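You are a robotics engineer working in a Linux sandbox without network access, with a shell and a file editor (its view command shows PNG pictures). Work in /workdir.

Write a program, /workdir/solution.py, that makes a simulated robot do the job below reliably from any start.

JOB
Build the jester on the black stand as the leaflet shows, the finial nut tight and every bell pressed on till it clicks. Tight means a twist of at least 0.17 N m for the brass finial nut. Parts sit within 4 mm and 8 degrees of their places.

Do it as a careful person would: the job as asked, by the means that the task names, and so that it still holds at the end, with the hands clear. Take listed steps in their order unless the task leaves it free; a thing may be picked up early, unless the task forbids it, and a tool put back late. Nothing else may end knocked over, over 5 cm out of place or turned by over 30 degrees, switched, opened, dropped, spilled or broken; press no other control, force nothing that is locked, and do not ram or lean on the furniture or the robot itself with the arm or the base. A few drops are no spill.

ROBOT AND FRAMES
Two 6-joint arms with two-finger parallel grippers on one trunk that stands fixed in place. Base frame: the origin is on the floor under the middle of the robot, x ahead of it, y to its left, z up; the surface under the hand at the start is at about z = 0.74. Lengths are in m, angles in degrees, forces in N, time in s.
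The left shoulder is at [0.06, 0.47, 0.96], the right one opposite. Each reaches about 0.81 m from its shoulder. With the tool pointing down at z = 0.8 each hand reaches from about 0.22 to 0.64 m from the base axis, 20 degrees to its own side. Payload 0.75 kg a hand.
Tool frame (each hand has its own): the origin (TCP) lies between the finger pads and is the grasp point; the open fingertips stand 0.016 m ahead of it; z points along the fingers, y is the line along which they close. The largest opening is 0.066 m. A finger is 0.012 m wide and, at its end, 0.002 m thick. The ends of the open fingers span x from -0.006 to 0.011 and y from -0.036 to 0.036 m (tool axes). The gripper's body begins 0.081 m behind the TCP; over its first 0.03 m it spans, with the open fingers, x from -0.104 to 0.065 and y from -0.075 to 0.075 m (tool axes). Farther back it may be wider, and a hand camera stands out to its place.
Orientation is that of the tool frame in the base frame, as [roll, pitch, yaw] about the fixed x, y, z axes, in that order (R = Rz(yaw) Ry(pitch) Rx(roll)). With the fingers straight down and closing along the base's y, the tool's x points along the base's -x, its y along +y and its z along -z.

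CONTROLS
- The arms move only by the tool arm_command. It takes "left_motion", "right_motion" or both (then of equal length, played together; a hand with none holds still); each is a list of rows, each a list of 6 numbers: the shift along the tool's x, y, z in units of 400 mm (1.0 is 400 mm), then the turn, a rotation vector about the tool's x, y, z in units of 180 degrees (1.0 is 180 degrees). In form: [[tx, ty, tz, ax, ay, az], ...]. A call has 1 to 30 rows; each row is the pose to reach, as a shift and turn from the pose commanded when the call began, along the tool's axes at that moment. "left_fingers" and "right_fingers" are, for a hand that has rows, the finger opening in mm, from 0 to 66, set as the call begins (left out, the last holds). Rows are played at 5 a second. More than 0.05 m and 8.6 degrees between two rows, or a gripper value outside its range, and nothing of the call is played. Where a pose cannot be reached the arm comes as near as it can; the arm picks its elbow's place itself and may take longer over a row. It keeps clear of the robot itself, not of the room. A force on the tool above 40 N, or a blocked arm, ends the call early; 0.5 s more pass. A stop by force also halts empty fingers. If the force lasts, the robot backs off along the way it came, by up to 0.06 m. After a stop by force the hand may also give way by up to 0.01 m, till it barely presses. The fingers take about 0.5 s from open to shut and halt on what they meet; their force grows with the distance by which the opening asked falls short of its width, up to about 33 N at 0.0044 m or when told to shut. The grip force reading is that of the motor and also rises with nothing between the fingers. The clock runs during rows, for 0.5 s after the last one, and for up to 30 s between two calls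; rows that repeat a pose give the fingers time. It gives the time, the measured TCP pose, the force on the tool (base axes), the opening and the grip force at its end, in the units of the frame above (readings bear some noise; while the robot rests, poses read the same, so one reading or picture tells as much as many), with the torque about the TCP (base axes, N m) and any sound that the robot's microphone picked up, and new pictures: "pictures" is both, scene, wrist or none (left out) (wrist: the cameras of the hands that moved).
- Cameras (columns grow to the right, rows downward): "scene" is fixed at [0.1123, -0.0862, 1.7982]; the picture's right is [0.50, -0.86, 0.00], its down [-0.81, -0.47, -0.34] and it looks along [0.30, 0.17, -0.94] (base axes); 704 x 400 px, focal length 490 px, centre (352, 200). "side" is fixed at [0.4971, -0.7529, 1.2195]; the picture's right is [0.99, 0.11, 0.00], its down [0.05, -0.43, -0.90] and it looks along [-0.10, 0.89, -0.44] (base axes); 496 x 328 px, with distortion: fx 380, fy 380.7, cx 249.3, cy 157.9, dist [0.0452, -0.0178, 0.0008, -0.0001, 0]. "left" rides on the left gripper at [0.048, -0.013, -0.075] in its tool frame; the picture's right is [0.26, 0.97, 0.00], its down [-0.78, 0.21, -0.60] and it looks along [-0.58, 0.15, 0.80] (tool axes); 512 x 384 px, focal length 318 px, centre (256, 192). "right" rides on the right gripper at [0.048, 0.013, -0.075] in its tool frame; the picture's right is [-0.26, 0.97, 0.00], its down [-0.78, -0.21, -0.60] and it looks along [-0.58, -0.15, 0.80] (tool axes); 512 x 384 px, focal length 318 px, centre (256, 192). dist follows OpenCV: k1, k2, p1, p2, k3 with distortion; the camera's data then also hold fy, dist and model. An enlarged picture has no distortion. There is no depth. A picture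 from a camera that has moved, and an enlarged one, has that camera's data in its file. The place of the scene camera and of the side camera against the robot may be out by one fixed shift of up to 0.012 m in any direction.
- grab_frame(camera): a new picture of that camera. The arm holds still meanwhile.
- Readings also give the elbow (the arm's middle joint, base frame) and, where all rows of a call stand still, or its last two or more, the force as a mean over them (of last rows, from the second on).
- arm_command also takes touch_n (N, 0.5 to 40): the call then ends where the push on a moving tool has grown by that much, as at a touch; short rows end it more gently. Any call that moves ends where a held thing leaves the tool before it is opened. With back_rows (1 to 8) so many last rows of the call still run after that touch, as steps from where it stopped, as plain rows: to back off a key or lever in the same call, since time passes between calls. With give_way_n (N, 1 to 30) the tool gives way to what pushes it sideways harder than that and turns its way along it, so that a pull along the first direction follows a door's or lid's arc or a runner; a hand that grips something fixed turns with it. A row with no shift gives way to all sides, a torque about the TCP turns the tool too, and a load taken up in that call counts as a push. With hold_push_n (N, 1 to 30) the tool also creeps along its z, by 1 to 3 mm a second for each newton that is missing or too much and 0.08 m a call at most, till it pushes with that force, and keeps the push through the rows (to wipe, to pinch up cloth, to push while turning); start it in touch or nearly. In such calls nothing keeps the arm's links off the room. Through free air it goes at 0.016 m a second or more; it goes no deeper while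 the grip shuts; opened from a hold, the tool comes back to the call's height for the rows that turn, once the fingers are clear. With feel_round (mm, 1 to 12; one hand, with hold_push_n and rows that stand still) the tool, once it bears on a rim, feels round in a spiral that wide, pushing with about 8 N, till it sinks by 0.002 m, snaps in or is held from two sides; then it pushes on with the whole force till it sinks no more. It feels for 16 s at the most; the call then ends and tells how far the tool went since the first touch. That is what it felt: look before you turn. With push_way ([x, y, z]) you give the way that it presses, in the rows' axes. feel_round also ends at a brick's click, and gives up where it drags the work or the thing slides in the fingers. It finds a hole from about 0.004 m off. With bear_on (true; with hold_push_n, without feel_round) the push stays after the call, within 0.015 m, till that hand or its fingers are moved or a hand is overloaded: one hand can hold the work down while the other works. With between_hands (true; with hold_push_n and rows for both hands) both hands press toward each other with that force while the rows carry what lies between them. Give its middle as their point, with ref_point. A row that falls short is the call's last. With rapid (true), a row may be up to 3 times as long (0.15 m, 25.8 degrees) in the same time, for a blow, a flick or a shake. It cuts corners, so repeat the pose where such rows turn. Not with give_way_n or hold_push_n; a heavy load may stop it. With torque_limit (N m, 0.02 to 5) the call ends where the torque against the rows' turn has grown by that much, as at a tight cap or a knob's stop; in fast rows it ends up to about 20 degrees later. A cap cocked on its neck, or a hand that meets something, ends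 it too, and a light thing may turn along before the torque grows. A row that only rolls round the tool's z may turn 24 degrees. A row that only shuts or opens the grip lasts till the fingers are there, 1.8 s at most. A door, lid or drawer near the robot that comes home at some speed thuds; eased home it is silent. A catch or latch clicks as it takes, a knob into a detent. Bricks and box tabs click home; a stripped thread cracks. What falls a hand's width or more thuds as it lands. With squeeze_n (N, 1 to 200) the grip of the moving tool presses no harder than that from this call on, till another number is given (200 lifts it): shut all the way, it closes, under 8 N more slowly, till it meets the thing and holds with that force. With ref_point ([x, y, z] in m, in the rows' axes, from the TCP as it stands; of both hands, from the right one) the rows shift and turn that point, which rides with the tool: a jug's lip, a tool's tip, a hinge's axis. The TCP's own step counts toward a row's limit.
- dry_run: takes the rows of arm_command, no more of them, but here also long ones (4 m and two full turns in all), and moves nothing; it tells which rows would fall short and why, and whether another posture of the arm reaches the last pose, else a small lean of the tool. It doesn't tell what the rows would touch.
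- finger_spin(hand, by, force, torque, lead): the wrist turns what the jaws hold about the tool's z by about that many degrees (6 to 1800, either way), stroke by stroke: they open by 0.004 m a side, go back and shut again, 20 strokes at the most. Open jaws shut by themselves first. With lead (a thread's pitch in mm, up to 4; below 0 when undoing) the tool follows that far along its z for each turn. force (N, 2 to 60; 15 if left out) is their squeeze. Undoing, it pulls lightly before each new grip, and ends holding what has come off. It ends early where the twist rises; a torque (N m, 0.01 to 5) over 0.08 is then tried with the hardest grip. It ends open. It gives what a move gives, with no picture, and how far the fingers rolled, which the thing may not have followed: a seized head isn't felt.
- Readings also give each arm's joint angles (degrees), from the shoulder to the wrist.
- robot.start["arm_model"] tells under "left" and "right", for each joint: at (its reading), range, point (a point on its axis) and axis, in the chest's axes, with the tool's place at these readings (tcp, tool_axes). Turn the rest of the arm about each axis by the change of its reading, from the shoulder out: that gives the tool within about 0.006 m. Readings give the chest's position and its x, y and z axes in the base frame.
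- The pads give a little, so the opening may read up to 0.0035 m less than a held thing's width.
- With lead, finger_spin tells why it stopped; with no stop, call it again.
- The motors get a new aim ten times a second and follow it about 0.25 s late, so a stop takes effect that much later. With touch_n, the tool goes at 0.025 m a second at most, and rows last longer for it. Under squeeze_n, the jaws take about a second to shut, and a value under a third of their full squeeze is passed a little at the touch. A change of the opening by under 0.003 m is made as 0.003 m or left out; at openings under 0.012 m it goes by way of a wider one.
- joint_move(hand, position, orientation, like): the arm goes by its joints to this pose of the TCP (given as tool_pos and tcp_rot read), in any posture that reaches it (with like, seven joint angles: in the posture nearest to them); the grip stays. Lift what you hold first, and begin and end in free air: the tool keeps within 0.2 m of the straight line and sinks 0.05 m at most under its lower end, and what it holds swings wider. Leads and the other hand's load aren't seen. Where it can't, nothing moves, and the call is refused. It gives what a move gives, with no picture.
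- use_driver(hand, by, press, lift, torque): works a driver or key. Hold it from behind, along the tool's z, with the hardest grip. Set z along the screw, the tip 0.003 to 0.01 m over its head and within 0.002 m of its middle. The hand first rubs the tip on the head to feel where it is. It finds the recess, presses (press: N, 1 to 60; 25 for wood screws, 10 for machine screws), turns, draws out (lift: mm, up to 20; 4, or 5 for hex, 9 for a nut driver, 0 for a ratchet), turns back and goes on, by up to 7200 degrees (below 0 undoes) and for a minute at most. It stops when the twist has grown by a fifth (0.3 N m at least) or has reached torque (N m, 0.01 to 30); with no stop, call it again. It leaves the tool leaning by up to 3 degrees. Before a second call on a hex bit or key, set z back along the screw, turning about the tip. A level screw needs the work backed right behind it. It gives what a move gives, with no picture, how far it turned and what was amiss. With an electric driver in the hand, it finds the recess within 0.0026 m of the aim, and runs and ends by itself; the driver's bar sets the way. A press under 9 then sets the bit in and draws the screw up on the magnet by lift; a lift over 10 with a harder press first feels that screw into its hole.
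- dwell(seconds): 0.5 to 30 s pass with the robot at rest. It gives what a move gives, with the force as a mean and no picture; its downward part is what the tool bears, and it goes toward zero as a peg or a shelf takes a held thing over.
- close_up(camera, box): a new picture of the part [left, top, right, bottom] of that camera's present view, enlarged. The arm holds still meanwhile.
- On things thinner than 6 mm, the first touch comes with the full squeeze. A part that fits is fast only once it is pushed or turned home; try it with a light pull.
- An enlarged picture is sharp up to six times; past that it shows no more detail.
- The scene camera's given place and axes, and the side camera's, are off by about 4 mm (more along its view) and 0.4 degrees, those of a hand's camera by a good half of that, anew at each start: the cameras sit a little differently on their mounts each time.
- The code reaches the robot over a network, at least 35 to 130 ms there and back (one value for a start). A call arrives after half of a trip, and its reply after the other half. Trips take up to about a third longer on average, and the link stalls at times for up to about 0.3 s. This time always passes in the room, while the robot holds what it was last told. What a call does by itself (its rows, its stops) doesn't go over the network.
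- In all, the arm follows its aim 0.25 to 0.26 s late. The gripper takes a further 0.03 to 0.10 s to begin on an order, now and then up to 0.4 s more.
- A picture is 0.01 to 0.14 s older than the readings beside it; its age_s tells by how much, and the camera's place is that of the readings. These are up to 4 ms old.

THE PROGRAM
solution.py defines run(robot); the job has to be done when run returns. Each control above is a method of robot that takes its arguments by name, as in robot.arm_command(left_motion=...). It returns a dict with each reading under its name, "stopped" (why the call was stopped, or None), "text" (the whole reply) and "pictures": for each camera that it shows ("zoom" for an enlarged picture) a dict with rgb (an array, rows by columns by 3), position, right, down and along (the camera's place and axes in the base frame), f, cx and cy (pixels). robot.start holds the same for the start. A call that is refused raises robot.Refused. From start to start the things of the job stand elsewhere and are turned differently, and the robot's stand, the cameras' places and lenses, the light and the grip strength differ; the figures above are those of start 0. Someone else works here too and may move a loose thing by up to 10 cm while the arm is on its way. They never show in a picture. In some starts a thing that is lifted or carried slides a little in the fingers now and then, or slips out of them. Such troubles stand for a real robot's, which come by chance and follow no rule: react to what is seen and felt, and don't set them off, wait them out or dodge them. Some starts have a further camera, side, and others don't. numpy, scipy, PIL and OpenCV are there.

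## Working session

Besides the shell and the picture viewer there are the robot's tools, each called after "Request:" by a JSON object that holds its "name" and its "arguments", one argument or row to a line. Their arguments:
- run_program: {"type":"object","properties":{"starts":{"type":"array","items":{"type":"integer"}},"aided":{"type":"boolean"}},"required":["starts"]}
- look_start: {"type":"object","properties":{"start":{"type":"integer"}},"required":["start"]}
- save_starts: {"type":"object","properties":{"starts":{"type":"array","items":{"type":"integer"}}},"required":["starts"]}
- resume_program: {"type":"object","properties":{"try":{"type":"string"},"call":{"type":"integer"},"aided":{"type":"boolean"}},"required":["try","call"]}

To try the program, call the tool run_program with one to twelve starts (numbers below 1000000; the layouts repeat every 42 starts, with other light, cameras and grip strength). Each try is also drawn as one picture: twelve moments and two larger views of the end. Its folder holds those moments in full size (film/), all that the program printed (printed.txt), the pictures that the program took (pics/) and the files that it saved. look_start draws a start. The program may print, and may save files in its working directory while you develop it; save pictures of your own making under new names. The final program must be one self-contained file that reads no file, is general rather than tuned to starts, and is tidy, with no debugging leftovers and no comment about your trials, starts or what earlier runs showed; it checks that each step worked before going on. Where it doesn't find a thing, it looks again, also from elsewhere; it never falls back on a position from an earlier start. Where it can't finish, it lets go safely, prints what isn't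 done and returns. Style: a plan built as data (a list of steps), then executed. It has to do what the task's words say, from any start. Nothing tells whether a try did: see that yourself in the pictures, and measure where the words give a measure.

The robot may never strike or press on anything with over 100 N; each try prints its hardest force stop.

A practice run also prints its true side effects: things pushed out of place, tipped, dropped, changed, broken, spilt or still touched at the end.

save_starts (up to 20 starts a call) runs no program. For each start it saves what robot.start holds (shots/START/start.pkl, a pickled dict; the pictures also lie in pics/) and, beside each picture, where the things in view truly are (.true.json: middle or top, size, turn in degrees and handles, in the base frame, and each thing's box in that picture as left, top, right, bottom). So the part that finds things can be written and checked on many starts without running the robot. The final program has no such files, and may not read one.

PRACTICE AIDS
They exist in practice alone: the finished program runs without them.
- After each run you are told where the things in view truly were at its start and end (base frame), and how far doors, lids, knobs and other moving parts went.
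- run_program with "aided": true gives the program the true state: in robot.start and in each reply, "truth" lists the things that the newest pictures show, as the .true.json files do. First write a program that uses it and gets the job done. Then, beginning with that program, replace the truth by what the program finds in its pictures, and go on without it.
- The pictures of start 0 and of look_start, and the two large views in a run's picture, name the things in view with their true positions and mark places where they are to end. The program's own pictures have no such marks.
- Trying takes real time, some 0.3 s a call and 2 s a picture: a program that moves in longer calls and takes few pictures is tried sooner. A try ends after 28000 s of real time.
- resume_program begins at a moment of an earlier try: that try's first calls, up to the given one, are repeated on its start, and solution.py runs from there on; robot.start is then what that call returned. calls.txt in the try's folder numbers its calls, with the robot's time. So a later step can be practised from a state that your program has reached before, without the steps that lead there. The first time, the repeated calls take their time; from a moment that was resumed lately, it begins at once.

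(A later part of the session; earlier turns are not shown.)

```bash
cd /workdir && cat src/c_*.py src/f_*.py
```

```text
# ---------------------------------------------------------------- kinematics

JOINT_AXES = np.array([Z, Y, Y, X, Y, X])
TOOL_AXES = axes(-Z, Y, X, np.zeros(3))
JOINT_LIMITS = np.array([[-170, -95, 22, -165, 14, -168], [170, 67, 170, 165, 121, 168]]) * DEG
GRACE = 3 * DEG


class Chain:
    """An arm's geometry: as its motors read it, and as it truly is once calibrated."""

    def __init__(self, model, chest, mount):
        points = np.array(model['point'])
        self.shoulder = points[1] + chest
        self.upper, self.fore = norm(points[3] - points[1]), norm(points[5] - points[3])
        self.hand = norm(model['tcp'] - points[5])
        rise = points[3] - points[1]
        self.crook = np.arctan2(dot(np.cross(Z, rise), model['axis'][1]), rise[2]) - model['at'][1] * DEG
        self.links = np.array([shift(self.shoulder), np.eye(4),
                               shift(carry(turn(Y, self.crook), self.upper * Z)) @ turn(Y, -np.pi / 2),
                               shift(self.fore * X), np.eye(4), np.eye(4)])
        self.last_link = shift(self.hand * X) @ TOOL_AXES
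        self.mount = self.true_mount = mount
        self.assume(np.zeros((7, 6)))
        doubt = np.tile([1 * MM] * 3 + [0.15 * DEG] * 3, (7, 1))
        doubt[:6, 3:] += JOINT_AXES * np.array([[1], [1], [1], [3], [3], [4]]) * DEG
        doubt[0] = [15 * MM, 15 * MM, 5 * MM, 0.5 * DEG, 0.5 * DEG, 1.5 * DEG]
        doubt[6] = [2.5 * MM] * 3 + [0.25 * DEG] * 3
        self.doubt = doubt.ravel()
        self.covariance = np.diag(self.doubt ** 2)

    def assume(self, errors):
        """Takes these shifts and turns of the six links and of the camera for the true ones."""
        flaws = frame(errors[:, 3:], errors[:, :3])
        self.errors, self.true_links, self.lens = errors, self.links @ flaws[:6], self.true_mount @ flaws[6]

    def fix_camera(self, mount):
        self.true_mount = mount
        self.doubt[-6:] = [0.4 * MM] * 3 + [0.1 * DEG] * 3
        self.assume(np.r_[self.errors[:6], np.zeros((1, 6))])

    def frames(self, q, true=True):
        """The frame before each joint, then the tool's."""
        out, pose = [], np.eye(4)
        turns = frame(q[..., None] * JOINT_AXES)
        for k, link in enumerate(self.true_links if true else self.links):
            out.append(pose @ link)
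            pose = out[k] @ turns[..., k, :, :]
        return out + [pose @ self.last_link]

    def tool(self, q, true=True):
        return self.frames(q, true)[6]

    def jacobian(self, q, point=(0, 0, 0)):
        """Shift and turn, for each joint, of a point that rides with the tool."""
        frames = self.frames(q)
        ways = np.array([swing(f, axis) for f, axis in zip(frames, JOINT_AXES)])
        arms = carry(frames[6], point) - origin(np.array(frames[:6]))
        return np.vstack([np.cross(ways, arms).T, ways.T])

    def read_joints(self, pose):
        """Joint angles at which the motors read this tool pose; elbow up and wrist bent down."""
        wrist = origin(pose) - self.hand * pose[..., :3, 2] - self.shoulder
        far = norm(wrist, axis=-1)
        bend = np.arccos(np.clip((far ** 2 - self.upper ** 2 - self.fore ** 2) / (2 * self.upper * self.fore), -1, 1))
        lean = np.arccos(wrist[..., 2] / far) - np.arctan2(self.fore * np.sin(bend),
                                                           self.upper + self.fore * np.cos(bend))
        waist = azimuth(wrist)
        r = turn(Y, np.pi / 2 - lean - bend) @ turn(Z, -waist) @ pose @ TOOL_AXES.T
        return np.stack([waist, lean - self.crook, bend + self.crook, np.arctan2(r[..., 1, 0], -r[..., 2, 0]),
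                         np.arccos(np.clip(r[..., 0, 0], -1, 1)), np.arctan2(r[..., 0, 1], r[..., 0, 2])], -1)

    def joints(self, pose, rounds=3):
        """Joint angles that truly bring the tool to this pose."""
        q = self.read_joints(pose)
        for _ in range(rounds):
            q = self.read_joints(pose @ inverse(self.tool(q)) @ self.tool(q, true=False))
        return q

    def predict(self, q):
        """The camera's true pose, and how it depends on the errors."""
        frames = self.frames(q)
        camera = frames[6] @ self.lens
        blocks = []
        for f in frames[:6] + [camera]:
            ways = np.broadcast_to(swing(f, np.eye(3)), camera[..., :3, :3].shape)
            blocks.append(np.block([[ways, 0 * ways], [np.cross(ways, origin(camera - f)[..., None, :]), ways]]))
        return camera, np.concatenate(blocks, -2).swapaxes(-1, -2)

    def calibrate(self, sightings):
        """Fits the errors to (joint angles, camera pose seen, its covariance); returns each one's misfit."""
        q, seen, covariances = map(np.array, zip(*sightings))
        weights = np.linalg.inv(covariances + READING_NOISE)
        for wariness in (0, 0, 0.05, 0.05):
            cameras, slopes = self.predict(q)
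            offs = gap(cameras, seen)
            misfits = np.einsum('ni,nij,nj->n', offs, weights, offs)
            weighted = slopes.swapaxes(1, 2) @ weights / (1 + wariness * misfits)[:, None, None]
            self.covariance = np.linalg.inv(np.diag(self.doubt ** -2.) + (weighted @ slopes).sum(0))
            pull = np.einsum('nij,nj->i', weighted, offs) - self.errors.ravel() / self.doubt ** 2
            self.assume(self.errors + (self.covariance @ pull).reshape(7, 6))
        return misfits


READING_NOISE = spread(0.25 * MM, 0.05)


def leeway(q):
    """How far the nearest joint is from its limit."""
    return np.minimum(q - JOINT_LIMITS[0], JOINT_LIMITS[1] - q).min(-1)


def strain(q, grace=0.):
    """How awkward a posture is; infinite where it lies beyond the limits by more than the grace."""
    cost = (42 * DEG / q[..., 2]) ** 5 + (q[..., 3] / 1.6) ** 2 + (q[..., 5] / 2.8) ** 2 + np.exp(-leeway(q) / (12 * DEG))
    return np.where(leeway(q) > -grace, cost, np.inf)


# ---------------------------------------------------------------- driving an arm

STIFFNESS = np.array([160, 250, 230, 75, 75, 10])


class Arm:
    """Moves one arm along joint paths, making up for the friction in its joints."""

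    def __init__(self, robot, side):
        self.robot, self.side = robot, side
        start = robot.start
        mount = inverse(self.read_pose(start)) @ stated_pose(start['pictures'][side])
        self.chain = Chain(start['arm_model'][side], np.round(start['chest position'], 3), mount)
        self.held = self.grip = None
        self.heard = ''
        self.note(start)
        self.aim = self.q
        self.lag = np.zeros(6)
        self.bias = np.zeros((2, 6))
        self.forward = np.ones(6, int)
        self.gain = np.ones(3)
        self.sightings = []

    def read_pose(self, reply):
        angles = Rotation.from_euler('xyz', reply[self.side + '_tcp_rot'], degrees=True)
        return frame(angles.as_rotvec(), reply[self.side + '_tool_pos'])

    def note(self, reply):
        self.reply = reply
        self.q = self.chain.read_joints(self.read_pose(reply))
        self.width = reply[self.side + '_gripper_width']
        self.force = np.array(reply.get(self.side + '_mean force', reply[self.side + '_force']))
        self.wrench = np.r_[self.force, reply[self.side + '_torque']]
        self.heard += str(reply.get('heard', ''))
        if self.held:
            self.held.pose = self.pose @ self.grip

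    @property
    def pose(self):
        return self.chain.tool(self.q)

    def take_aim(self):
        """Commands the aim outright: rows only add to the commanded pose, which a row that falls short changes."""
        pose = self.chain.tool(self.aim, true=False)
        self.note(self.robot.joint_move(
            hand=self.side, position=origin(pose).tolist(), like=self.reply[self.side + '_joint angles'],
            orientation=Rotation.from_matrix(pose[:3, :3]).as_euler('xyz', degrees=True).tolist()))

    def play(self, aims, opening=None, **options):
        """Sends joint aims as rows."""
        aims = self.paced([self.aim] + list(aims), 0.045, 8 * DEG)
        if opening is not None:
            options[self.side + '_fingers'] = float(np.clip(opening / MM, 0, 66))
        for first in range(0, len(aims), 30):
            batch = aims[first:first + 30]
            moves = inverse(self.chain.tool(self.aim, true=False)) @ self.chain.tool(batch, true=False)
            options[self.side + '_motion'] = np.hstack([origin(moves) / 0.4, rotvec_of(moves) / np.pi]).tolist()
            self.note(self.robot.arm_command(**options))
            self.aim = batch[-1]
            if self.reply['stopped']:
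                self.aim, self.lag = self.q, np.zeros(6)
                raise Setback('the %s arm was stopped: %s' % (self.side, self.reply['stopped']))

    def paced(self, path, length, angle):
        """The path after its first point, in steps no longer than given."""
        steps = []
        for a, b in zip(path, path[1:]):
            poses = self.chain.tool(np.linspace(a, b, 9))
            pieces = 8 * gap(poses[:-1], poses[1:])
            count = max(norm(pieces[:, :3], axis=1).max() / length, norm(pieces[:, 3:], axis=1).max() / angle,
                        abs(b - a).max() / angle)
            steps.extend(np.linspace(a, b, int(count) + 2)[1:])
        return np.array(steps)

    def dead_band(self, q):
        """How far the aim leads each joint when it turns backward, and when it turns forward."""
        frames = self.chain.frames(q)
        load = norm(((origin(frames[3]) + origin(frames[6])) / 2 - self.chain.shoulder)[:2])
        return np.array([[-0.16, -0.9 - 3.1 * load, -0.75, -0.2, -0.18, -0.2],
                         [0.16, -0.17, -0.05, 0.2, 0.18, 0.2]]) * DEG + self.bias

    @property
    def goal(self):
        """The joint angles last asked for."""
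        return self.aim - self.lag

    def led(self, path):
        """Aims that make the joints follow the path in spite of their friction, and not creep where they rest."""
        aims, last, rested = [], self.goal, 0
        for q in path:
            rested, band = np.where(abs(q - last) > 1e-5, 0, rested + 1), self.dead_band(q)
            self.forward = np.where(rested, self.forward, q > last)
            self.lag = np.select([rested == 0, rested > 3], [band[self.forward, range(6)], band.mean(0)], self.lag)
            aims.append(q + self.lag)
            last = q
        return aims

    def follow(self, path, pace=0.04, **options):
        """Goes through the joint angles of the path, slowing down at each."""
        steps, last = [], self.goal
        for q in path:
            leg = np.r_[[last], self.paced([last, q], pace, 7 * DEG)]
            steps += list(leg[1:-1]) + [q + share * (leg[-2] - q) for share in (0.4, 0.1, 0)]
            last = q
        return self.play(self.led(steps + [last] * 2), **options)

    def line(self, end, count=4):
        """Joint angles along the straight way from the pose last asked for, as far as the joints allow."""
        start = self.chain.tool(self.goal)
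        path = self.chain.joints(nudged(start, np.linspace(0, 1, count + 1)[1:, None] * gap(start, end)))
        return np.clip(path, JOINT_LIMITS[0] - 4 * DEG, JOINT_LIMITS[1] + 4 * DEG)

    def glide(self, end, pace=0.005, **options):
        path = self.line(end, int(norm(origin(end - self.chain.tool(self.goal))) / pace) + 2)
        easing = [path[-1] + share * (path[-2] - path[-1]) for share in (0.4, 0.1, 0)]
        return self.play(self.led(list(path[:-1]) + easing), **options)

    def slide(self, by, pace=0.005, **options):
        return self.glide(shift(by) @ self.chain.tool(self.goal), pace, **options)

    def fingers(self, opening, rows=4, **options):
        """Stays where it is, pushing on nothing, and sets the fingers."""
        self.lag = self.dead_band(self.q).mean(0)
        self.play([self.q + self.lag] * rows, opening, **options)

    def ease(self):
        self.fingers(None, 2)

    def top_up(self, pose):
        """Makes up for what the joints have stayed short of a pose."""
        if norm(carry(self.pose, FINGERTIP) - carry(pose, FINGERTIP)) > 0.7 * MM:
            short = self.goal - self.q
            self.lag = self.lag + short * ((short > 0) == self.forward)
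            self.play([self.q + short + self.lag] * 2)

    def exert(self, q, point, forces):
        """Aims so far beyond a posture that a point of the tool, if held there, exerts these forces in turn."""
        lags = self.dead_band(q)[self.forward, range(6)] + forces @ self.chain.jacobian(q, point)[:3] / STIFFNESS
        self.lag = lags[-1]
        self.play(q + lags)

    def learn(self, q):
        """Corrects the dead band by how far the free arm has stopped from a posture."""
        self.bias[self.forward, range(6)] += np.clip(0.6 * (q - self.q), -0.3 * DEG, 0.3 * DEG)

    def settle(self, pose, way, point=FINGERTIP, within=0.4 * MM, tries=5):
        """Closes in on a pose, each joint turning as it will further along the way, till a point is in line."""
        q, onward = self.chain.joints(shift([0 * way, 8 * MM * way]) @ pose)
        if leeway(q) < -4 * DEG:
            raise Setback('the %s arm does not reach there' % self.side)
        least = np.array([0.3, 0.3, 0.4, 0.7, 0.7, 0.8]) * DEG
        run_up = np.where(onward < q - 1e-6, -1, 1) * np.maximum(abs(onward - q), least)
        for _ in range(tries):
            start = list(self.paced([self.goal, q - 1.3 * run_up], 0.008, 4 * DEG))
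            self.play(self.led(start + [q - run_up * share for share in (1.3, 1, 0.6, 0.3, 0.12, 0.03, 0, 0)]))
            self.learn(q)
            miss = carry(self.pose, point) - carry(pose, point)
            if norm(np.cross(miss, way)) < within and abs(miss @ way) < 3 * within:
                break
        return miss

    def bodies(self, q=None, width=None):
        """The shapes of the fingers, the palm and the forearm, each with its pose."""
        frames = self.chain.frames(self.q if q is None else q)
        half = (self.width if width is None else width) / 2
        return ([(FINGERS[side], frames[6] @ shift(side * half * Y)) for side in FINGERS]
                + [(PALM, frames[6]), (FOREARM, frames[3] @ shift(-self.chain.fore * X))])
```

```bash
cd /workdir && cat src/d_*.py src/e_*.py
```

```text
# ---------------------------------------------------------------- pictures and the mat's grid

GRID_PITCH = 0.05
GRID_LINES = (np.array([-150.5, -100, -50, 0, 50, 100, 150.5]) * MM,
              np.r_[-390.8, np.arange(-350, 351, 50), 390.2] * MM)
MAT_COLOUR = np.array([110., 126., 126.])


def stated_pose(data):
    pose = axes(data['right'], data['down'], data['along'], data['position'])
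    return frame(rotvec_of(pose), origin(pose))


def sample(image, uv):
    """Bilinear samples of an image at a stack of pixel places; nothing outside."""
    flat = np.clip(uv.reshape(-1, 2), -9, 9999).astype(np.float32)
    rows = np.resize(flat, (len(flat) // 1024 + 1, 1024, 2))
    values = cv2.remap(image, rows, None, cv2.INTER_LINEAR)
    return values.reshape((-1,) + image.shape[2:])[:len(flat)].reshape(uv.shape[:-1] + image.shape[2:])


def ramp(value, low, high):
    return np.clip((value - low) / (high - low), 0, 1)


def likenesses(colours):
    """For each paint, how well these colours go with it (0 to 1)."""
    if not colours.size:
        return np.zeros((len(PAINTS),) + colours.shape[:-1])
    hue, depth, light = np.moveaxis(cv2.cvtColor(colours, cv2.COLOR_RGB2HSV), -1, 0)

    def tint(middle, half, least):
        return ramp(abs(wrapped(hue - middle, 360)), 1.5 * half, half) * ramp(depth, least - 0.12, least)

    pale = ramp(depth, 0.36, 0.26)
    return np.array([np.ones_like(hue), tint(272, 22, 0.3), tint(47, 14, 0.58), tint(353, 14, 0.42),
                     tint(148, 22, 0.42), pale * ramp(light, 95, 135), ramp(light, 110, 70),
                     tint(36, 13, 0.25) * ramp(depth, 0.75, 0.62), ramp(depth, 0.6, 0.45) * ramp(light, 15, 45)])


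class Picture:
    """A picture with its camera's pose, which may be out by slack; its colours are balanced by gain."""

    def __init__(self, data, pose, gain=1., slack=0.4 * MM):
        self.data, self.pose, self.slack = data, pose, slack
        self.rgb = (data['rgb'] * gain).astype(np.float32)
        self.focal = data['f']
        self.centre = np.array([data['cx'], data['cy']]) - 0.5
        self.size = np.array(self.rgb.shape[1::-1])
        self.hands = []
        self.blurs = {}

    def blurred(self, stride):
        level = round(2 * np.log2(stride))
        if level not in self.blurs:
            self.blurs[level] = cv2.GaussianBlur(self.rgb, (0, 0), 0.6 * 2 ** (level / 2))
        return self.blurs[level]

    def project(self, points):
        local = (points - origin(self.pose)) @ self.pose[:3, :3]
        return local[..., :2] / np.maximum(local[..., 2:], 1e-4) * self.focal + self.centre

    def shows(self, uv, margin=2):
        return ((uv > margin) & (uv < self.size - 1 - margin)).all(-1)

    def local_rays(self, uv):
        return np.concatenate([(uv - self.centre) / self.focal, np.ones(uv.shape[:-1] + (1,))], -1)

    def on_level(self, uv, height):
        return on_level(self.pose, self.local_rays(uv), height)

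    def pixels(self, stride):
        rows, columns = np.mgrid[0:self.size[1]:stride, 0:self.size[0]:stride]
        return np.stack([columns.ravel(), rows.ravel()], -1)

    def covered(self, bodies):
        """The pixels that show any of the (shape, pose) bodies, with a small margin."""
        mask = np.zeros(self.rgb.shape[:2], np.uint8)
        for shape, pose in bodies:
            corners = carry(pose, shape.quads[:, 0])
            corners = corners[carry(inverse(self.pose), corners)[:, 2] > 5 * MM]
            if len(corners):
                cv2.fillConvexPoly(mask, cv2.convexHull(np.round(self.project(corners)).astype(np.int32)), 1)
        return cv2.dilate(mask, np.ones((7, 7))) > 0

    def balance(self, places):
        """The gain that gives the mat its colour, if most of these places that are not hidden show it."""
        colours = sample(self.rgb, self.project(places))
        return MAT_COLOUR / np.median(colours[colours[:, 1] > 0.6 * np.percentile(colours[colours[:, 1] > 0, 1], 75)], 0)

    def ground(self):
        """+1 where the picture has the mat's colour, -1 where it has the table's."""
        red, green, blue = np.moveaxis(cv2.GaussianBlur(self.rgb, (0, 0), 1.5) + 1, -1, 0)
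        mat = (red < 1.08 * blue) & (blue < 1.45 * red) & (green ** 2 > 0.95 * red * blue) & (abs(green - 125) < 55)
        wood = (red > 1.25 * blue) & (red < 2.1 * blue) & (green > 95)
        return mat.astype(np.float32) - wood

    def grid_points(self, reach):
        """Middles of the thin light lines on the mat, and the direction across each."""
        width = max(1.3, 0.0005 * self.focal / reach)
        light = cv2.GaussianBlur(np.log(self.rgb.sum(2) + 10), (0, 0), width)
        dy, dx = np.gradient(light)
        (dxy, dxx), dyy = np.gradient(dx), np.gradient(dy, axis=0)
        angle = 0.5 * np.arctan2(-2 * dxy, dyy - dxx)
        split = np.hypot((dxx - dyy) / 2, dxy)
        curve = (dxx + dyy) / 2 - split - 1e-9
        offset = -(dx * np.cos(angle) + dy * np.sin(angle)) / curve
        on_mat = cv2.erode((self.ground() > 0).astype(np.uint8), np.ones((int(7 * width),) * 2), borderValue=0) > 0
        strength = -curve * width ** 2
        floor = max(0.007, 3 * np.median(abs(strength[on_mat]))) if on_mat.any() else 1
        rows, columns = np.nonzero(on_mat & (abs(offset) < 0.55) & (strength > floor) & (split > -0.3 * curve))
        across = np.stack([np.cos(angle[rows, columns]), np.sin(angle[rows, columns])], -1)
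        return np.stack([columns, rows], -1) + across * offset[rows, columns, None], across


def on_level(pose, local_rays, height):
    """Where rays from a camera meet a level plane."""
    rays, start = swing(pose, local_rays), origin(pose)[..., None, :]
    return start + rays * (height - start[..., 2:]) / np.minimum(rays[..., 2:], -1e-3)


def box_sum(image, size):
    return cv2.boxFilter(image, -1, size, normalize=False, borderType=cv2.BORDER_CONSTANT)


def find_mat(pictures):
    """The mat's frame as a fixed camera shows it, and the share of the mat that is seen."""
    cell = 4 * MM
    xs, ys = np.arange(0.15, 0.85, cell), np.arange(-0.8, 0.8, cell)
    ground = np.sign(sum(picture.ground() for picture in pictures))
    inner = tuple(int(n) | 1 for n in 2 * MAT_HALF[::-1] / cell)
    outer = tuple(n + 12 for n in inner)
    places = np.stack(np.broadcast_arrays(xs[:, None], ys, MAT_Z), -1)
    found = []
    for yaw in np.arange(-8, 8.1, 0.5) * DEG:
        turned = carry(turn(Z, yaw), places)
        plan = sample(ground, pictures[0].project(turned))
        inside = box_sum(plan, inner)
        score = 3 * inside - 2 * box_sum(plan, outer)
        best = np.unravel_index(score.argmax(), score.shape)
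        found.append((score[best], frame(yaw * Z, turned[best]), inside[best] / np.prod(inner)))
    return max(found, key=lambda f: f[0])[1:]


def grid_guess(picture, rays, along, pose):
    """A first camera pose over the mat (in its frame) when the given one may be several degrees out."""
    tilts = np.arange(-6, 6.1, 2)
    poses = nudged(pose, lattice([0], [0], [-0.006, 0.006], tilts * DEG, tilts * DEG, np.arange(-12, 12.1, 1.5) * DEG))
    stride = len(rays) // 700 + 1
    rays, along = rays[::stride], along[::stride]
    run = abs(on_level(pose, along, 0) - on_level(pose, rays, 0))
    family = np.stack([run[:, 0] < run[:, 1], run[:, 0] >= run[:, 1]], -1)
    waves = (np.exp(2j * np.pi / GRID_PITCH * on_level(poses, rays, 0)[..., :2]) * family).sum(1)
    best = abs(waves).sum(1).argmax()
    slides = (lattice([-1, 0, 1], [-1, 0, 1]) - np.angle(waves[best]) / (2 * np.pi)) * GRID_PITCH
    pixels = picture.pixels(4)
    places = on_level(poses[best], picture.local_rays(pixels), 0)[:, :2]
    inside = (abs(places + slides[:, None]) < MAT_HALF).all(-1)
    agreement = inside @ sample(picture.ground(), pixels) - 2000 * norm(slides, axis=1)
    return shift(np.r_[slides[agreement.argmax()], 0]) @ poses[best]


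def locate_on_grid(picture, mat, covariance):
    """The camera's pose as the mat's grid shows it, with its covariance; None if the grid doesn't tell."""
    start = pose = inverse(mat) @ picture.pose
    uv, across = picture.grid_points(1.2 * pose[2, 3])
    near = norm(on_level(pose, picture.local_rays(uv), 0) - origin(pose), axis=1) < min(0.55, 3.5 * pose[2, 3])
    if near.sum() < 150:
        return None
    uv, across = uv[near], across[near]
    rays, along = picture.local_rays(uv), picture.local_rays(uv + across[:, ::-1] * [-1, 1])
    beside = picture.local_rays(uv + across)
    if np.trace(covariance[3:, 3:]) > (1.2 * DEG) ** 2:
        pose = grid_guess(picture, rays, along, pose)
    prior = np.linalg.inv(100 * covariance)
    for tolerance in (6, 5, 4, 3, 2, 1.5, 1, 0.7, 0.5, 0.5):
        places = on_level(pose, rays, 0)
        run = abs(unit(on_level(pose, along, 0) - places))
        normals = np.where(run[:, :1] < run[:, 1:2], X, Y)
        offs = [places[:, k, None] - GRID_LINES[k] for k in (0, 1)]
        offs = np.stack([o[np.arange(len(o)), abs(o).argmin(1)] for o in offs], -1)
        pixel = abs(dot(on_level(pose, beside, 0) - places, normals)) + 1e-6
        misses = dot(offs, normals[:, :2]) / pixel
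        arms = places - origin(pose)
        pushes = normals - Z * (dot(arms, normals) / arms[:, 2])[:, None]
        slope = np.hstack([pushes, np.cross(arms, pushes)]) / pixel[:, None]
        usable = (run[:, :2].min(1) < 0.3) & (abs(places[:, :2]) < MAT_HALF).all(1)
        weights = usable / (1 + (misses / tolerance) ** 2) ** 2 / 0.8 ** 2
        normal = slope.T @ (slope * weights[:, None]) + prior
        pose = nudged(pose, np.linalg.solve(normal, prior @ gap(pose, start) - slope.T @ (weights * misses)))
    if (usable & (abs(misses) < 0.8)).sum() < max(120, 0.4 * len(uv)):
        return None
    to_room = np.kron(np.eye(2), mat[:3, :3])
    return mat @ pose, to_room @ np.linalg.inv(normal) @ to_room.T


# ---------------------------------------------------------------- fitting shapes to pictures

def nearest_faces(picture, bodies, uv):
    """Depth and paint of the nearest face of the (shape, pose) bodies at each pixel place."""
    depths, paints = np.full(len(uv), np.inf), np.full(len(uv), -1)
    for shape, pose in bodies if len(uv) else ():
        local = inverse(picture.pose) @ pose
        middle = carry(local, shape.middle)
        rays = picture.local_rays(uv)
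        near = np.nonzero(norm(np.cross(unit(rays), middle), axis=1) < shape.radius)[0]
        if not len(near):
            continue
        quads, normals = carry(local, shape.quads), swing(local, shape.normals)
        heights = dot(quads.mean(1), normals)
        faces = np.nonzero((heights < 0) & (quads[..., 2].min(1) > MM))[0]
        corners = quads[faces, :, :2] / quads[faces, :, 2:]
        (left, top), (right, bottom), (u, v) = corners.min(1).T, corners.max(1).T, rays[near, :2].T[..., None]
        ray, face = np.nonzero((u > left) & (u < right) & (v > top) & (v < bottom))
        ray, spokes, face = near[ray], corners[face] - rays[near[ray], None, :2], faces[face]
        ahead = np.roll(spokes, -1, 1)
        inside = (spokes[..., 0] * ahead[..., 1] < spokes[..., 1] * ahead[..., 0]).all(1)
        ray, face = ray[inside], face[inside]
        depth = heights[face] / np.minimum(dot(rays[ray], normals[face]), -1e-9)
        depth = np.clip(depth, quads[face, :, 2].min(1), quads[face, :, 2].max(1))
        np.minimum.at(depths, ray, depth)
        first = depth == depths[ray]
        paints[ray[first]] = shape.paints[face[first]]
    return depths, paints


class Edges:
    """Where a picture shows edges near those that a shape at a pose would have."""

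    def __init__(self, picture, shape, pose, others, reach):
        eye = carry(inverse(pose), origin(picture.pose))
        facing = (dot(shape.normals, eye - shape.quads.mean(1)) > 0)[shape.sides]
        keep = np.nonzero(facing.any(1) & (shape.marked | ~facing.all(1)))[0]
        points = carry(pose, shape.points[keep])
        depth = (points - origin(picture.pose)) @ picture.pose[:3, 2]
        uv = picture.project(points)
        run = picture.project(points + swing(pose, shape.runs[keep])) - uv
        across = unit(run[:, ::-1] * [-1, 1])
        outward = (facing[keep, :1].astype(int) - facing[keep, 1:]) * across * 0.1 * MM * picture.focal / depth[:, None]
        seen = picture.shows(uv, 3) & (depth > 0.02)
        bodies = [(shape, pose)] + others + picture.hands
        seen[seen] = nearest_faces(picture, bodies, (uv + outward)[seen])[0] > depth[seen] - 0.7 * MM
        keep, points, depth, self.uv, self.across = keep[seen], points[seen], depth[seen], uv[seen], across[seen]
        self.index = keep
        self.pixel = norm(eye - shape.middle) / picture.focal
        self.lengths = norm(run[seen], axis=1) * self.pixel

        stride = max(1., reach / self.pixel / 16, 0.12 * MM / self.pixel)
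        self.step = stride * self.pixel
        half = int(reach / self.step) + 4
        lines = self.uv[:, None] + self.across[:, None] * np.arange(-half, half + 1)[:, None] * stride
        colours = sample(picture.blurred(stride), lines + np.multiply.outer([-0.4, 0, 0.4], run[seen, None])).mean(0)
        change = norm(colours[:, 2:] - colours[:, :-2], axis=-1)
        before, here, after = change[:, :-2], change[:, 1:-1], change[:, 2:]
        peaks = (here > before) & (here >= after) & picture.shows(lines[:, 2:-2], 2 * stride)
        self.places = (np.arange(2 - half, half - 1) + peaks * (after - before)
                       / np.maximum(4 * here - 2 * before - 2 * after, 1e-6)) * self.step
        logs = np.log(colours + 12)
        contrast = ((logs[:, 3:-1] - logs[:, 1:-3]) ** 2).sum(-1)
        floor = 0.07 ** 2 + 20 * (np.percentile(contrast, 30) if contrast.size else 0)
        self.strengths = peaks * contrast ** 2 / (contrast ** 2 + min(floor, 0.2 ** 2) ** 2)
        paints = np.where(facing[keep], shape.paints[shape.sides[keep]], ANY)
        likeness = likenesses(colours)
        rows = np.arange(len(keep))
        for side, part in enumerate((slice(0, -4), slice(4, None))):
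            own, other = paints[:, side], paints[:, 1 - side]
            self.strengths *= 0.1 + 0.9 * likeness[np.where(own == WHITE, SILVER, own), rows, part]
            self.strengths *= 1 - 0.6 * likeness[other, rows, part] * ((own != other) & (other != ANY))[:, None]

        lateral = np.c_[self.across, -dot(self.across, picture.local_rays(self.uv)[:, :2])]
        pushes = swing(picture.pose, lateral) * (self.pixel * picture.focal / depth)[:, None]
        self.slopes = np.hstack([pushes, np.cross(points - origin(pose), pushes)])

    def support(self, moves, blur):
        """The length of edge that is borne out after each of many sets of moves across the edges."""
        if not len(self.uv):
            return np.zeros(len(moves))
        width = max(0.7, blur / self.step)
        field = np.minimum(gaussian_filter1d(self.strengths, width, mode='constant') * 2.5 * width, 1)
        field = np.pad(field, ((0, 0), (1, 1)))
        columns = np.clip(np.round(moves / self.step).astype(int) + field.shape[1] // 2, 0, field.shape[1] - 1)
        return field[np.arange(len(field)), columns] @ self.lengths

    def pulls(self, moves, blur):
        """How well each edge is borne out after these moves, and how much farther it should go."""
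        misses = self.places - moves[:, None]
        shares = self.strengths * np.exp(-0.5 * misses ** 2 / (blur ** 2 + (0.6 * self.step) ** 2))
        total = shares.sum(1)
        return np.minimum(total, 1), (shares * misses).sum(1) / (total + 1e-9)


@dataclass
class Fit:
    pose: np.ndarray
    covariance: np.ndarray
    share: float
    length: float


def fit(shape, pose, freedom, pictures, others=(), rounds=3):
    """The pose that best suits the pictures' edges; freedom's rows are the likely steps away from the given one."""
    size = len(freedom)
    state, slips = np.zeros(size), np.zeros((len(pictures), 2))
    span = np.sqrt(((freedom[:, None, :3] + np.cross(freedom[:, None, 3:], swing(pose, shape.skin[::20]))) ** 2)
                   .sum(0).max(1).mean())
    reach = np.clip(2.5 * span, 1.5 * MM, 14 * MM)
    for stage in range(rounds):
        views = [Edges(picture, shape, pose, list(others), reach) for picture in pictures]
        slopes = []
        for k, (view, picture) in enumerate(zip(views, pictures)):
            slopes.append(np.zeros((len(view.uv), size + slips.size)))
            slopes[k][:, :size] = view.slopes @ freedom.T
            slopes[k][:, size + 2 * k:size + 2 * k + 2] = view.across * picture.slack
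        step = np.r_[np.zeros(size), slips.ravel()]
        if stage == 0 and span > MM:
            draws = np.random.default_rng(0).normal(size=(min(800, 10 * 3 ** size), size))
            for scale in (1.1, 0.45, 0.2):
                trials = step[:size] + np.r_[[0 * state], draws] * scale
                marks = sum(v.support(trials @ s[:, :size].T, span * scale / 4) for v, s in zip(views, slopes))
                step[:size] = trials[np.argmax((marks + 1e-9) * np.exp(-0.01 * (trials ** 2).sum(1)))]
        for blur in np.geomspace(reach / 5, max(reach / 14, 0.2 * MM), 6):
            normal, pull = np.eye(len(step)), -step - np.r_[state, 0 * slips.ravel()]
            length = 0.
            for view, slope in zip(views, slopes):
                borne, misses = view.pulls(slope @ step, blur)
                length += borne @ view.lengths
                weights = borne * view.lengths / (2 * MM) / (blur ** 2 + (0.6 * view.step) ** 2)
                normal, pull = normal + slope.T @ (slope * weights[:, None]), pull + slope.T @ (weights * misses)
            step += np.linalg.solve(normal, pull)
        pose, state, slips = nudged(pose, step[:size] @ freedom), state + step[:size], step[size:]
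        reach = max(reach / 3, 1.2 * MM)
    covariance = freedom.T @ np.linalg.inv(normal)[:size, :size] @ freedom
    return Fit(pose, covariance, length / (sum(view.lengths.sum() for view in views) + 5 * MM), length)


def free(metres, degrees, pose=np.eye(4), about=(0, 0, 0)):
    """Likely steps: along and about a frame's axes, the turns centred this far from the fitted origin."""
    ways = pose[:3, :3].T
    steps = np.block([[ways, np.zeros((3, 3))], [np.cross(about, ways), ways]])
    sizes = np.r_[np.broadcast_to(metres, 3), np.broadcast_to(degrees, 3) * DEG]
    return (steps * sizes[:, None])[sizes > 0]
```

```bash
cd /workdir && cat src/g_*.py src/h_*.py
```

```text
# ---------------------------------------------------------------- the bench: what is where, and free ways

class Room:
    """What one arm has to keep clear of."""

    def __init__(self, bench, arm, bodies=None):
        self.bench, self.arm = bench, arm
        bodies = bodies or bench.bodies(arm.held) + bench.other(arm).bodies()
        skins = np.concatenate([carry(pose, shape.skin) for shape, pose in bodies])
        self.tree = cKDTree(skins, balanced_tree=False, compact_nodes=False)

    def room_for(self, points):
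        distances = self.tree.query(points, eps=0.15, distance_upper_bound=0.045)[0]
        return np.minimum(distances, points[..., 2] - self.bench.floor(points)).min(-1)

    def clearance(self, q, width, laden=False):
        """The least distance between the arm and anything else, for each of a stack of postures."""
        margins = (0, 0, 8 * MM, 18 * MM)
        rooms = [self.room_for(carry(pose, shape.skin)) - margin
                 for (shape, pose), margin in zip(self.arm.bodies(q, width), margins)]
        if laden and self.arm.held:
            load = thinned(self.arm.held.kind.shape.skin, 5 * MM)
            rooms.append(self.room_for(carry(self.arm.chain.tool(q) @ self.arm.grip, load)))
        return np.minimum(np.min(rooms, 0), 0.03)

    def route(self, goal):
        """A joint path to the goal that keeps well clear, except near its ends."""
        arm, chain, start, width = self.arm, self.arm.chain, self.arm.goal, self.arm.width
        ends = np.array([start, goal])
        end_rooms = self.clearance(ends, width, True) - 1.5 * MM

        def moved(q, level=0., drawn_in=0., back=0.):
            pose = chain.tool(q, true=False) @ shift(-back * Z)
            inward = unit((chain.shoulder - origin(pose)) * [1, 1, 0])
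            lifted = shift(max(level - pose[2, 3], 0) * Z + drawn_in * inward) @ pose
            return np.clip(chain.read_joints(lifted), *JOINT_LIMITS)

        @functools.lru_cache(None)
        def is_free(a, b, margin):
            steps = arm.paced(np.array([a, b]), 0.015, 5 * DEG)
            for some in (steps[::-5], steps):
                travelled = abs((some[:, None] - ends) * [0.5, 0.5, 0.35, 0.15, 0.2, 0.03]).max(-1)
                if (self.clearance(some, width, True) < np.minimum(margin, (end_rooms + 0.25 * travelled).min(1))).any():
                    return False
            return True

        for backs, margin in itertools.product([(0, 0), (0.1, 0.1), (0, 0.1), (0.1, 0)], (0.022, 0.008)):
            leaving, arriving = ([q] + [moved(q, back=back)] * (back > 0) for q, back in zip(ends, backs))
            for drawn_in, level in itertools.product((0, 0.08, 0.2), (0.83, 0.88, 0.94, 1, 1.06, 1.14)):
                up, first, last, down = (moved(leaving[-1], level), moved(leaving[-1], level, drawn_in),
                                         moved(arriving[-1], level, drawn_in), moved(arriving[-1], level))
                for middle in ([], [first], [last], [first, last], [up, first, last, down]):
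                    path = leaving + middle + arriving[::-1]
                    if all(is_free(tuple(a), tuple(b), margin) for a, b in zip(path, path[1:])):
                        return path[1:]
        raise Setback('the %s arm has no free way' % arm.side)


class Bench:
    """The robot, and all that is known of the things before it."""

    def __init__(self, robot):
        self.robot = robot
        self.arms = [Arm(robot, side) for side in ('left', 'right')]
        self.mat = np.eye(4)
        self.things, self.phantoms = [], []
        self.setbacks, self.dice = 0, np.random.default_rng(0)

    def whims(self, count):
        """Random costs that grow with the setbacks of the present job, so that a new try is made in a new way."""
        return 1.2 * self.setbacks * self.dice.random(count)

    def other(self, arm):
        return self.arms[arm is self.arms[0]]

    def nearest_arm(self, point):
        return min(self.arms, key=lambda arm: norm(point - arm.chain.shoulder))

    def those(self, kind):
        return [thing for thing in self.things if thing.kind is kind]

    def misses(self, kind):
        return len(self.those(kind)) < STOCK.count(kind)

    def forget(self, thing):
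        self.things.remove(thing)
        self.phantoms.append(thing)
        raise Setback('the %s is not where it was' % thing.kind.name)

    def move(self, thing, pose):
        """Notes a thing's new pose; what is fitted on it goes along."""
        for other in self.things:
            if other.host is thing:
                self.move(other, pose @ inverse(thing.pose) @ other.pose)
        thing.pose = pose

    def bodies(self, *without):
        return [thing.body for thing in self.things if thing not in without]

    def on_mat(self, points, margin=0.):
        return (abs(carry(inverse(self.mat), points)[..., :2]) < MAT_HALF - margin).all(-1)

    def floor(self, points):
        """The height of the arms' feet, of the robot's own bench, of the mat or of the table."""
        x, y = points[..., 0], abs(points[..., 1]) - self.arms[0].chain.shoulder[1]
        return np.select([(x < 0.16) & (abs(y) < 0.095), x < 0.185, self.on_mat(points, -2 * MM)],
                         [1., 0.835, MAT_Z], TABLE_Z)

    def travel(self, arm, goal, opening=None):
        arm.follow(Room(self, arm).route(goal), 0.03 if arm.held else 0.04)
        if opening and abs(opening - arm.width) > 3 * MM:
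            arm.fingers(opening)
        arm.take_aim()

    def make_way_for(self, arm):
        if not self.other(arm).held:
            self.park(self.other(arm))

    def park(self, arm):
        posture = np.array([np.copysign(35, arm.chain.shoulder[1]), -20, 105, 0, 85, 0]) * DEG
        if abs(arm.goal - posture).max() > 5 * DEG:
            self.travel(arm, posture)

    def shoot(self, arm, point=None, radius=None):
        """A picture from the hand's camera, enlarged to so much round a point if one is given."""
        chain = arm.chain
        if point is None:
            data = self.robot.grab_frame(camera=arm.side)['pictures'][arm.side]
        else:
            whole = Picture(self.robot.start['pictures'][arm.side], arm.pose @ chain.lens)
            half = np.clip(radius * whole.focal / norm(point - origin(whole.pose)) / whole.size[1], 1 / 12, 0.5)
            half = np.round(half * 128) / 128 * whole.size
            middle = np.clip(np.round(whole.project(point)), half, whole.size - half)
            box = np.r_[middle - half, middle + half].astype(int).tolist()
            data = self.robot.close_up(camera=arm.side, box=box)['pictures']['zoom']
        arm.q = chain.read_joints(stated_pose(data) @ inverse(chain.mount))
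        picture = Picture(data, arm.pose @ chain.lens, arm.gain)
        picture.hands = arm.bodies()[:2] + self.other(arm).bodies()
        return picture

    def sight_grid(self, arm):
        """Takes a whole picture and improves the arm's calibration by the grid in it."""
        chain, picture = arm.chain, self.shoot(arm)
        slope = chain.predict(arm.q)[1]
        expected = slope @ chain.covariance @ slope.T + READING_NOISE
        seen = locate_on_grid(picture, self.mat, expected)
        if seen:
            off = gap(picture.pose, seen[0])
            if off @ np.linalg.solve(expected + seen[1], off) < 150:
                arm.sightings.append((arm.q, *seen))
                chain.calibrate(arm.sightings)
                picture.pose = arm.pose @ chain.lens
        return picture

    def overlook(self, arm, point, roll, height=0.33):
        """Brings the camera high over a point, as nearly as it can, the wrist rolled so far."""
        heading, tilt = lattice(range(-180, 180, 15), range(0, 41, 5)).T * DEG
        poses = tool_axes(heading + azimuth(point - arm.chain.shoulder), tilt, heading + roll)
        cameras = poses @ arm.chain.lens
        sights = swing(cameras, unit([0, -0.1, 1]))
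        q = arm.chain.joints(shift(point + sights * height / sights[:, 2:] - origin(cameras)) @ poses)
        self.travel(arm, q[np.argmin(strain(q) + (np.arccos(-sights[:, 2]) / (20 * DEG)) ** 2)], FULLY_OPEN)

    def vantages(self, arm, point, distance, way):
        """Postures from which the camera looks at a point, the best for looking along the way first."""
        heading, tilt, roll = lattice(range(-180, 180, 20), range(0, 61, 10), range(-135, 181, 45)).T * DEG
        poses = tool_axes(heading + azimuth(point - arm.chain.shoulder), tilt, roll)
        sight = distance * unit([0, -0.33, 1])
        poses = shift(point - carry(poses @ arm.chain.lens, sight)) @ poses
        q = arm.chain.joints(poses)
        astray = np.arccos(np.clip(swing(poses @ arm.chain.lens, unit(sight)) @ unit(way), -1, 1))
        costs = strain(q) + (astray / (18 * DEG)) ** 2 + 0.1 * norm(q - arm.goal, axis=1) + self.whims(len(q))
        order = np.argsort(costs)[:min(60, np.isfinite(costs).sum())]
        return q[order], costs[order]

    def view(self, arm, thing, way, point, radius):
        """Brings the camera to where it sees so much of a thing round a point; takes a whole and a close picture."""
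        probes = carry(thing.pose, thing.kind.shape.skin)
        probes = probes[norm(probes - point, axis=1) < radius]
        probes = probes[::len(probes) // 40 + 1]
        room, options = Room(self, arm), []
        for farther in (0, 0.05, 0.11):
            for q, cost in zip(*self.vantages(arm, point, 0.14 + radius + farther, way)):
                cost += 12 * farther
                if options and cost > min(option[0] for option in options):
                    break
                if room.clearance(q, FULLY_OPEN) > 0.012:
                    camera = Picture(self.robot.start['pictures'][arm.side], arm.chain.predict(q)[0])
                    depths = nearest_faces(camera, self.bodies(thing), camera.project(probes))[0]
                    options.append((cost + 15 * np.mean(depths < carry(inverse(camera.pose), probes)[:, 2] - 0.01), q))
        if not options:
            raise Setback('the %s camera cannot get a view of the %s' % (arm.side, thing.kind.name))
        self.travel(arm, min(options, key=lambda option: option[0])[1], FULLY_OPEN)
        return self.sight_grid(arm), self.shoot(arm, point, radius)

    def views(self, arm, thing, tilt=35, point=None, radius=None):
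        """The whole and the close pictures of a thing from two sides."""
        point = thing.middle if point is None else point
        radius = radius or thing.kind.shape.radius + 10 * MM
        self.make_way_for(arm)
        ways = swing(tool_axes(azimuth(point - arm.chain.shoulder) + np.array([-48, 48]) * DEG, tilt * DEG), Z)
        return tuple(zip(*[self.view(arm, thing, way, point, radius) for way in ways]))

    def refit(self, thing, freedom, pictures):
        return fit(*thing.body, freedom, pictures, self.bodies(thing))


# ---------------------------------------------------------------- finding things

SEARCHED = np.array([[-0.185, -0.66], [0.36, 0.6]])


def attitudes(kind, lean):
    """Turns that cover the ways in which a kind of thing may lie, if it leans no more than so far."""
    spins = [0] if kind.symmetry == ROUND else range(0, 360 // kind.symmetry, 30 if lean else 10)
    leans = [(0, 0)] + list(itertools.product(range(0, 360, 30), range(30, lean + 1, 30)))
    heading, tilt, spin = np.array([way + (spin,) for way in leans for spin in spins]).T * DEG
    return turn(Z, heading) @ turn(Y, tilt) @ turn(Z, spin)


def distinct(poses, count, degrees):
    """The first so many poses that differ in their turn."""
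    chosen = []
    while len(poses) and len(chosen) < count:
        chosen.append(poses[0])
        poses = poses[norm(gap(poses[0], poses)[:, 3:], axis=1) > degrees * DEG]
    return np.array(chosen)


def play_of(kind, metres, degrees, tilting=True):
    """The sizes of the likely shifts and turns of a resting thing, in its own axes."""
    tilt = min(degrees, kind.lean / 2) * tilting
    return [metres, metres, metres * tilt / degrees], [tilt, tilt, degrees * (kind.symmetry != ROUND)]


def look_alikes(kind, pose):
    """The poses that may be taken for this one from afar."""
    middle = kind.shape.middle
    if kind.symmetry == ROUND:
        return shift(carry(pose, middle)) @ attitudes(kind, kind.lean) @ shift(-middle)
    if kind in HORNS:
        roll, flip = lattice(range(0, 360, 45), [0, 180]).T * DEG
        heart = HORN_PIN * MM / 2
        return pose @ shift(heart) @ turn(unit(heart), roll) @ turn(Y, flip) @ shift(-heart)
    return pose @ turn(Z, np.arange(0, 360 / kind.symmetry, 15) * DEG)


def best_fit(kind, poses, metres, degrees, pictures, others):
    fits = [fit(kind.shape, pose, free(*play_of(kind, metres, degrees), pose, swing(pose, kind.shape.middle)),
                pictures, others) for pose in poses]
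    return max(fits, key=lambda f: f.share ** 2 * f.length * (1.15 if f.pose[2, 2] > 0.98 else 1))


class Search:
    """Finds things by their paints in whole pictures, leaving out what is known already."""

    def __init__(self, bench, pictures):
        self.bench, self.pictures = bench, pictures
        self.votes = [self.paint_votes(picture) for picture in pictures]
        for thing in bench.things:
            self.explain(thing)

    def paint_votes(self, picture):
        """For each paint and pixel, whether a thing of that paint is there (100), is not (-100) or is hidden (0)."""
        places = picture.on_level(picture.pixels(1), MAT_Z).reshape(picture.rgb.shape)
        plan = carry(inverse(self.bench.mat), places)[..., :2]
        seen = ~picture.covered(picture.hands) & (plan[..., 0] > SEARCHED[0, 0])
        colours = picture.blurred(1.4)
        logs = np.log(colours + 12)
        surroundings = cv2.medianBlur(np.minimum(colours * 0.7, 255).astype(np.uint8), 45) / 0.7
        foreign = np.ones(seen.shape)
        for ground in (self.bench.on_mat(places, -10 * MM), ~self.bench.on_mat(places, 3 * MM)):
            near = ground & seen & (abs(plan) < MAT_HALF + 0.06).all(-1)
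            if near.any():
                change = logs[ground] - np.median(logs[near], 0)
                foreign[ground] *= np.maximum(ramp(np.ptp(change, axis=1), 0.1, 0.2),
                                              ramp(abs(change[:, 1] + 0.1), 0.35, 0.5))
        foreign = np.maximum(foreign, ramp(norm(logs - np.log(surroundings + 12), axis=-1), 0.12, 0.3))
        likeness = likenesses(colours) * foreign
        light, patch = logs[..., 1], np.ones((9, 9))
        glints = cv2.morphologyEx(light, cv2.MORPH_CLOSE, patch) - cv2.morphologyEx(light, cv2.MORPH_OPEN, patch)
        likeness[SILVER] = ramp(cv2.dilate(glints, patch), 0.2, 0.4) * ramp(np.ptp(logs, axis=-1), 0.4, 0.25)
        return ((200 * likeness - 100) * seen).astype(np.int8)

    def explain(self, thing):
        """Takes away the votes where a thing is, but for those of a horn that may lie on it."""
        for picture, votes in zip(self.pictures, self.votes):
            covered = picture.covered([thing.body])
            for paint in PAINTS:
                horn = paint in (RED, GREEN) and paint != thing.kind.paint
                votes[paint, covered] = np.maximum(votes[paint, covered], -40) if horn else 0

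    def poll(self, paint, points):
        """Each picture's votes for a paint at a stack of points."""
        for picture, votes in zip(self.pictures, self.votes):
            uv = picture.project(points)
            columns, rows = np.moveaxis(np.clip(uv + 0.5, 0, picture.size - 1).astype(int), -1, 0)
            yield picture, votes[paint, rows, columns] * picture.shows(uv, 0) / 100

    def places(self, kind, height):
        """Places where the pictures agree on a patch of the kind's paint, the clearest first."""
        cell = 4 * MM
        xs, ys = (np.arange(low, high, cell) for low, high in SEARCHED.T)
        found = []
        for level in (0.003, 0.02, 0.045) if kind in HORNS else (height,):
            points = carry(self.bench.mat, np.stack(np.broadcast_arrays(xs[:, None], ys, level), -1))
            votes = np.array([votes for _, votes in self.poll(kind.paint, points)])
            width = np.clip(0.25 * kind.shape.radius, 4 * MM, 20 * MM) / cell
            ayes, cast = (cv2.GaussianBlur(v.sum(0), (0, 0), width) for v in (np.maximum(votes, 0), abs(votes)))
            shares = ayes / (cast + 0.7)
            shares -= 0.8 * cv2.GaussianBlur(shares, (0, 0), 4 * width)
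            peaks = (shares > 0.12) & (shares >= cv2.dilate(shares, np.ones((5, 5))))
            found += zip(shares[peaks], points[peaks])
        return [point for _, point in sorted(found, key=lambda place: -place[0])]

    def match(self, kind, poses, count, tilting):
        """Moves the most promising poses about till the shape's paints cover most votes."""
        shape, random = kind.shape, np.random.default_rng(0)
        paints = shape.paints[shape.skin_faces]
        picked = random.choice(np.nonzero((paints == kind.paint) | (kind.lean > 90))[0], 200)
        points, normals = shape.skin[picked], shape.normals[shape.skin_faces[picked]]
        paints = np.where(np.isin(paints[picked], (kind.paint, DARK)), paints[picked], ANY)

        def marks(poses):
            places, facing, total = carry(poses, points), swing(poses, normals), 0
            for picture, votes in self.poll(paints, places):
                sights = origin(picture.pose) - places
                total = total + (votes * np.maximum(dot(facing, sights), 0) / dot(sights, sights) ** 1.5).sum(-1)
            return total

        poses = distinct(poses[np.argsort(-marks(poses))], 3 * count, 40 if kind.lean > 90 else 5)
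        metres, degrees = play_of(kind, 0.08 * shape.radius, 10, tilting)
        for scale in (1, 0.8, 0.6, 0.4, 0.25):
            steps = np.r_[[np.zeros(6)], random.normal(size=(30, 6))] * scale
            moves = frame(steps[:, 3:] * degrees * DEG, steps[:, :3] * metres + shape.middle) @ shift(-shape.middle)
            trials = poses[:, None] @ moves
            results = marks(trials)
            poses = trials[range(len(poses)), results.argmax(1)]
        return distinct(poses[np.argsort(-results.max(1))], count, 25)

    def candidate(self, kind, place, heart):
        """The best fit of a kind of thing whose paint has its heart near a place."""
        upright = shift(np.r_[place[:2], self.bench.floor(place) + heart[2]]) @ attitudes(kind, 0) @ shift(-heart)
        if kind is LEAFLET:
            x, y, yaw = lattice(np.arange(0.17, 0.33, 0.02), np.arange(-0.3, 0.31, 0.03), range(-24, 25, 8)).T
            upright = self.bench.mat @ shift(np.c_[x, y, 0 * x + TABLE_Z - MAT_Z]) @ turn(Z, yaw * DEG)
        if kind.symmetry == ROUND:
            poses = upright
        elif kind in HORNS:
            poses = self.match(kind, shift(place) @ attitudes(kind, kind.lean) @ shift(-heart), 5, True)
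        else:
            poses = self.match(kind, upright, 2, False)
        if kind is HEAD:
            poses = np.r_[poses, self.match(kind, shift(place) @ attitudes(kind, kind.lean) @ shift(-heart), 2, True)]
        pictures = [picture for picture, vote in self.poll(kind.paint, place) if vote or kind.shape.radius > 0.03]
        return best_fit(kind, poses, 3.5 * MM, 5, pictures, self.bench.bodies())

    def find(self, kind):
        """Adds the likeliest further thing of a kind to the bench, if there is one."""
        heart = kind.shape.skin[kind.shape.paints[kind.shape.skin_faces] == kind.paint].mean(0)
        tried, fits = [], []
        for place in self.places(kind, heart[2]):
            if len(tried) < 5 and all(norm(place - other) > 15 * MM for other in tried):
                tried.append(place)
                fits.append(self.candidate(kind, place, heart))
                for phantom in self.bench.phantoms:
                    if phantom.kind is kind and norm(origin(phantom.pose - fits[-1].pose)) < 12 * MM:
                        fits[-1].share *= 0.7
                if fits[-1].share > 0.55 * kind.clarity:
                    break
        best = max(fits, key=lambda f: f.share, default=None)
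        if best and best.share > 0.25 * kind.clarity:
            self.bench.things.append(Thing(kind, best.pose))
            self.explain(self.bench.things[-1])
```

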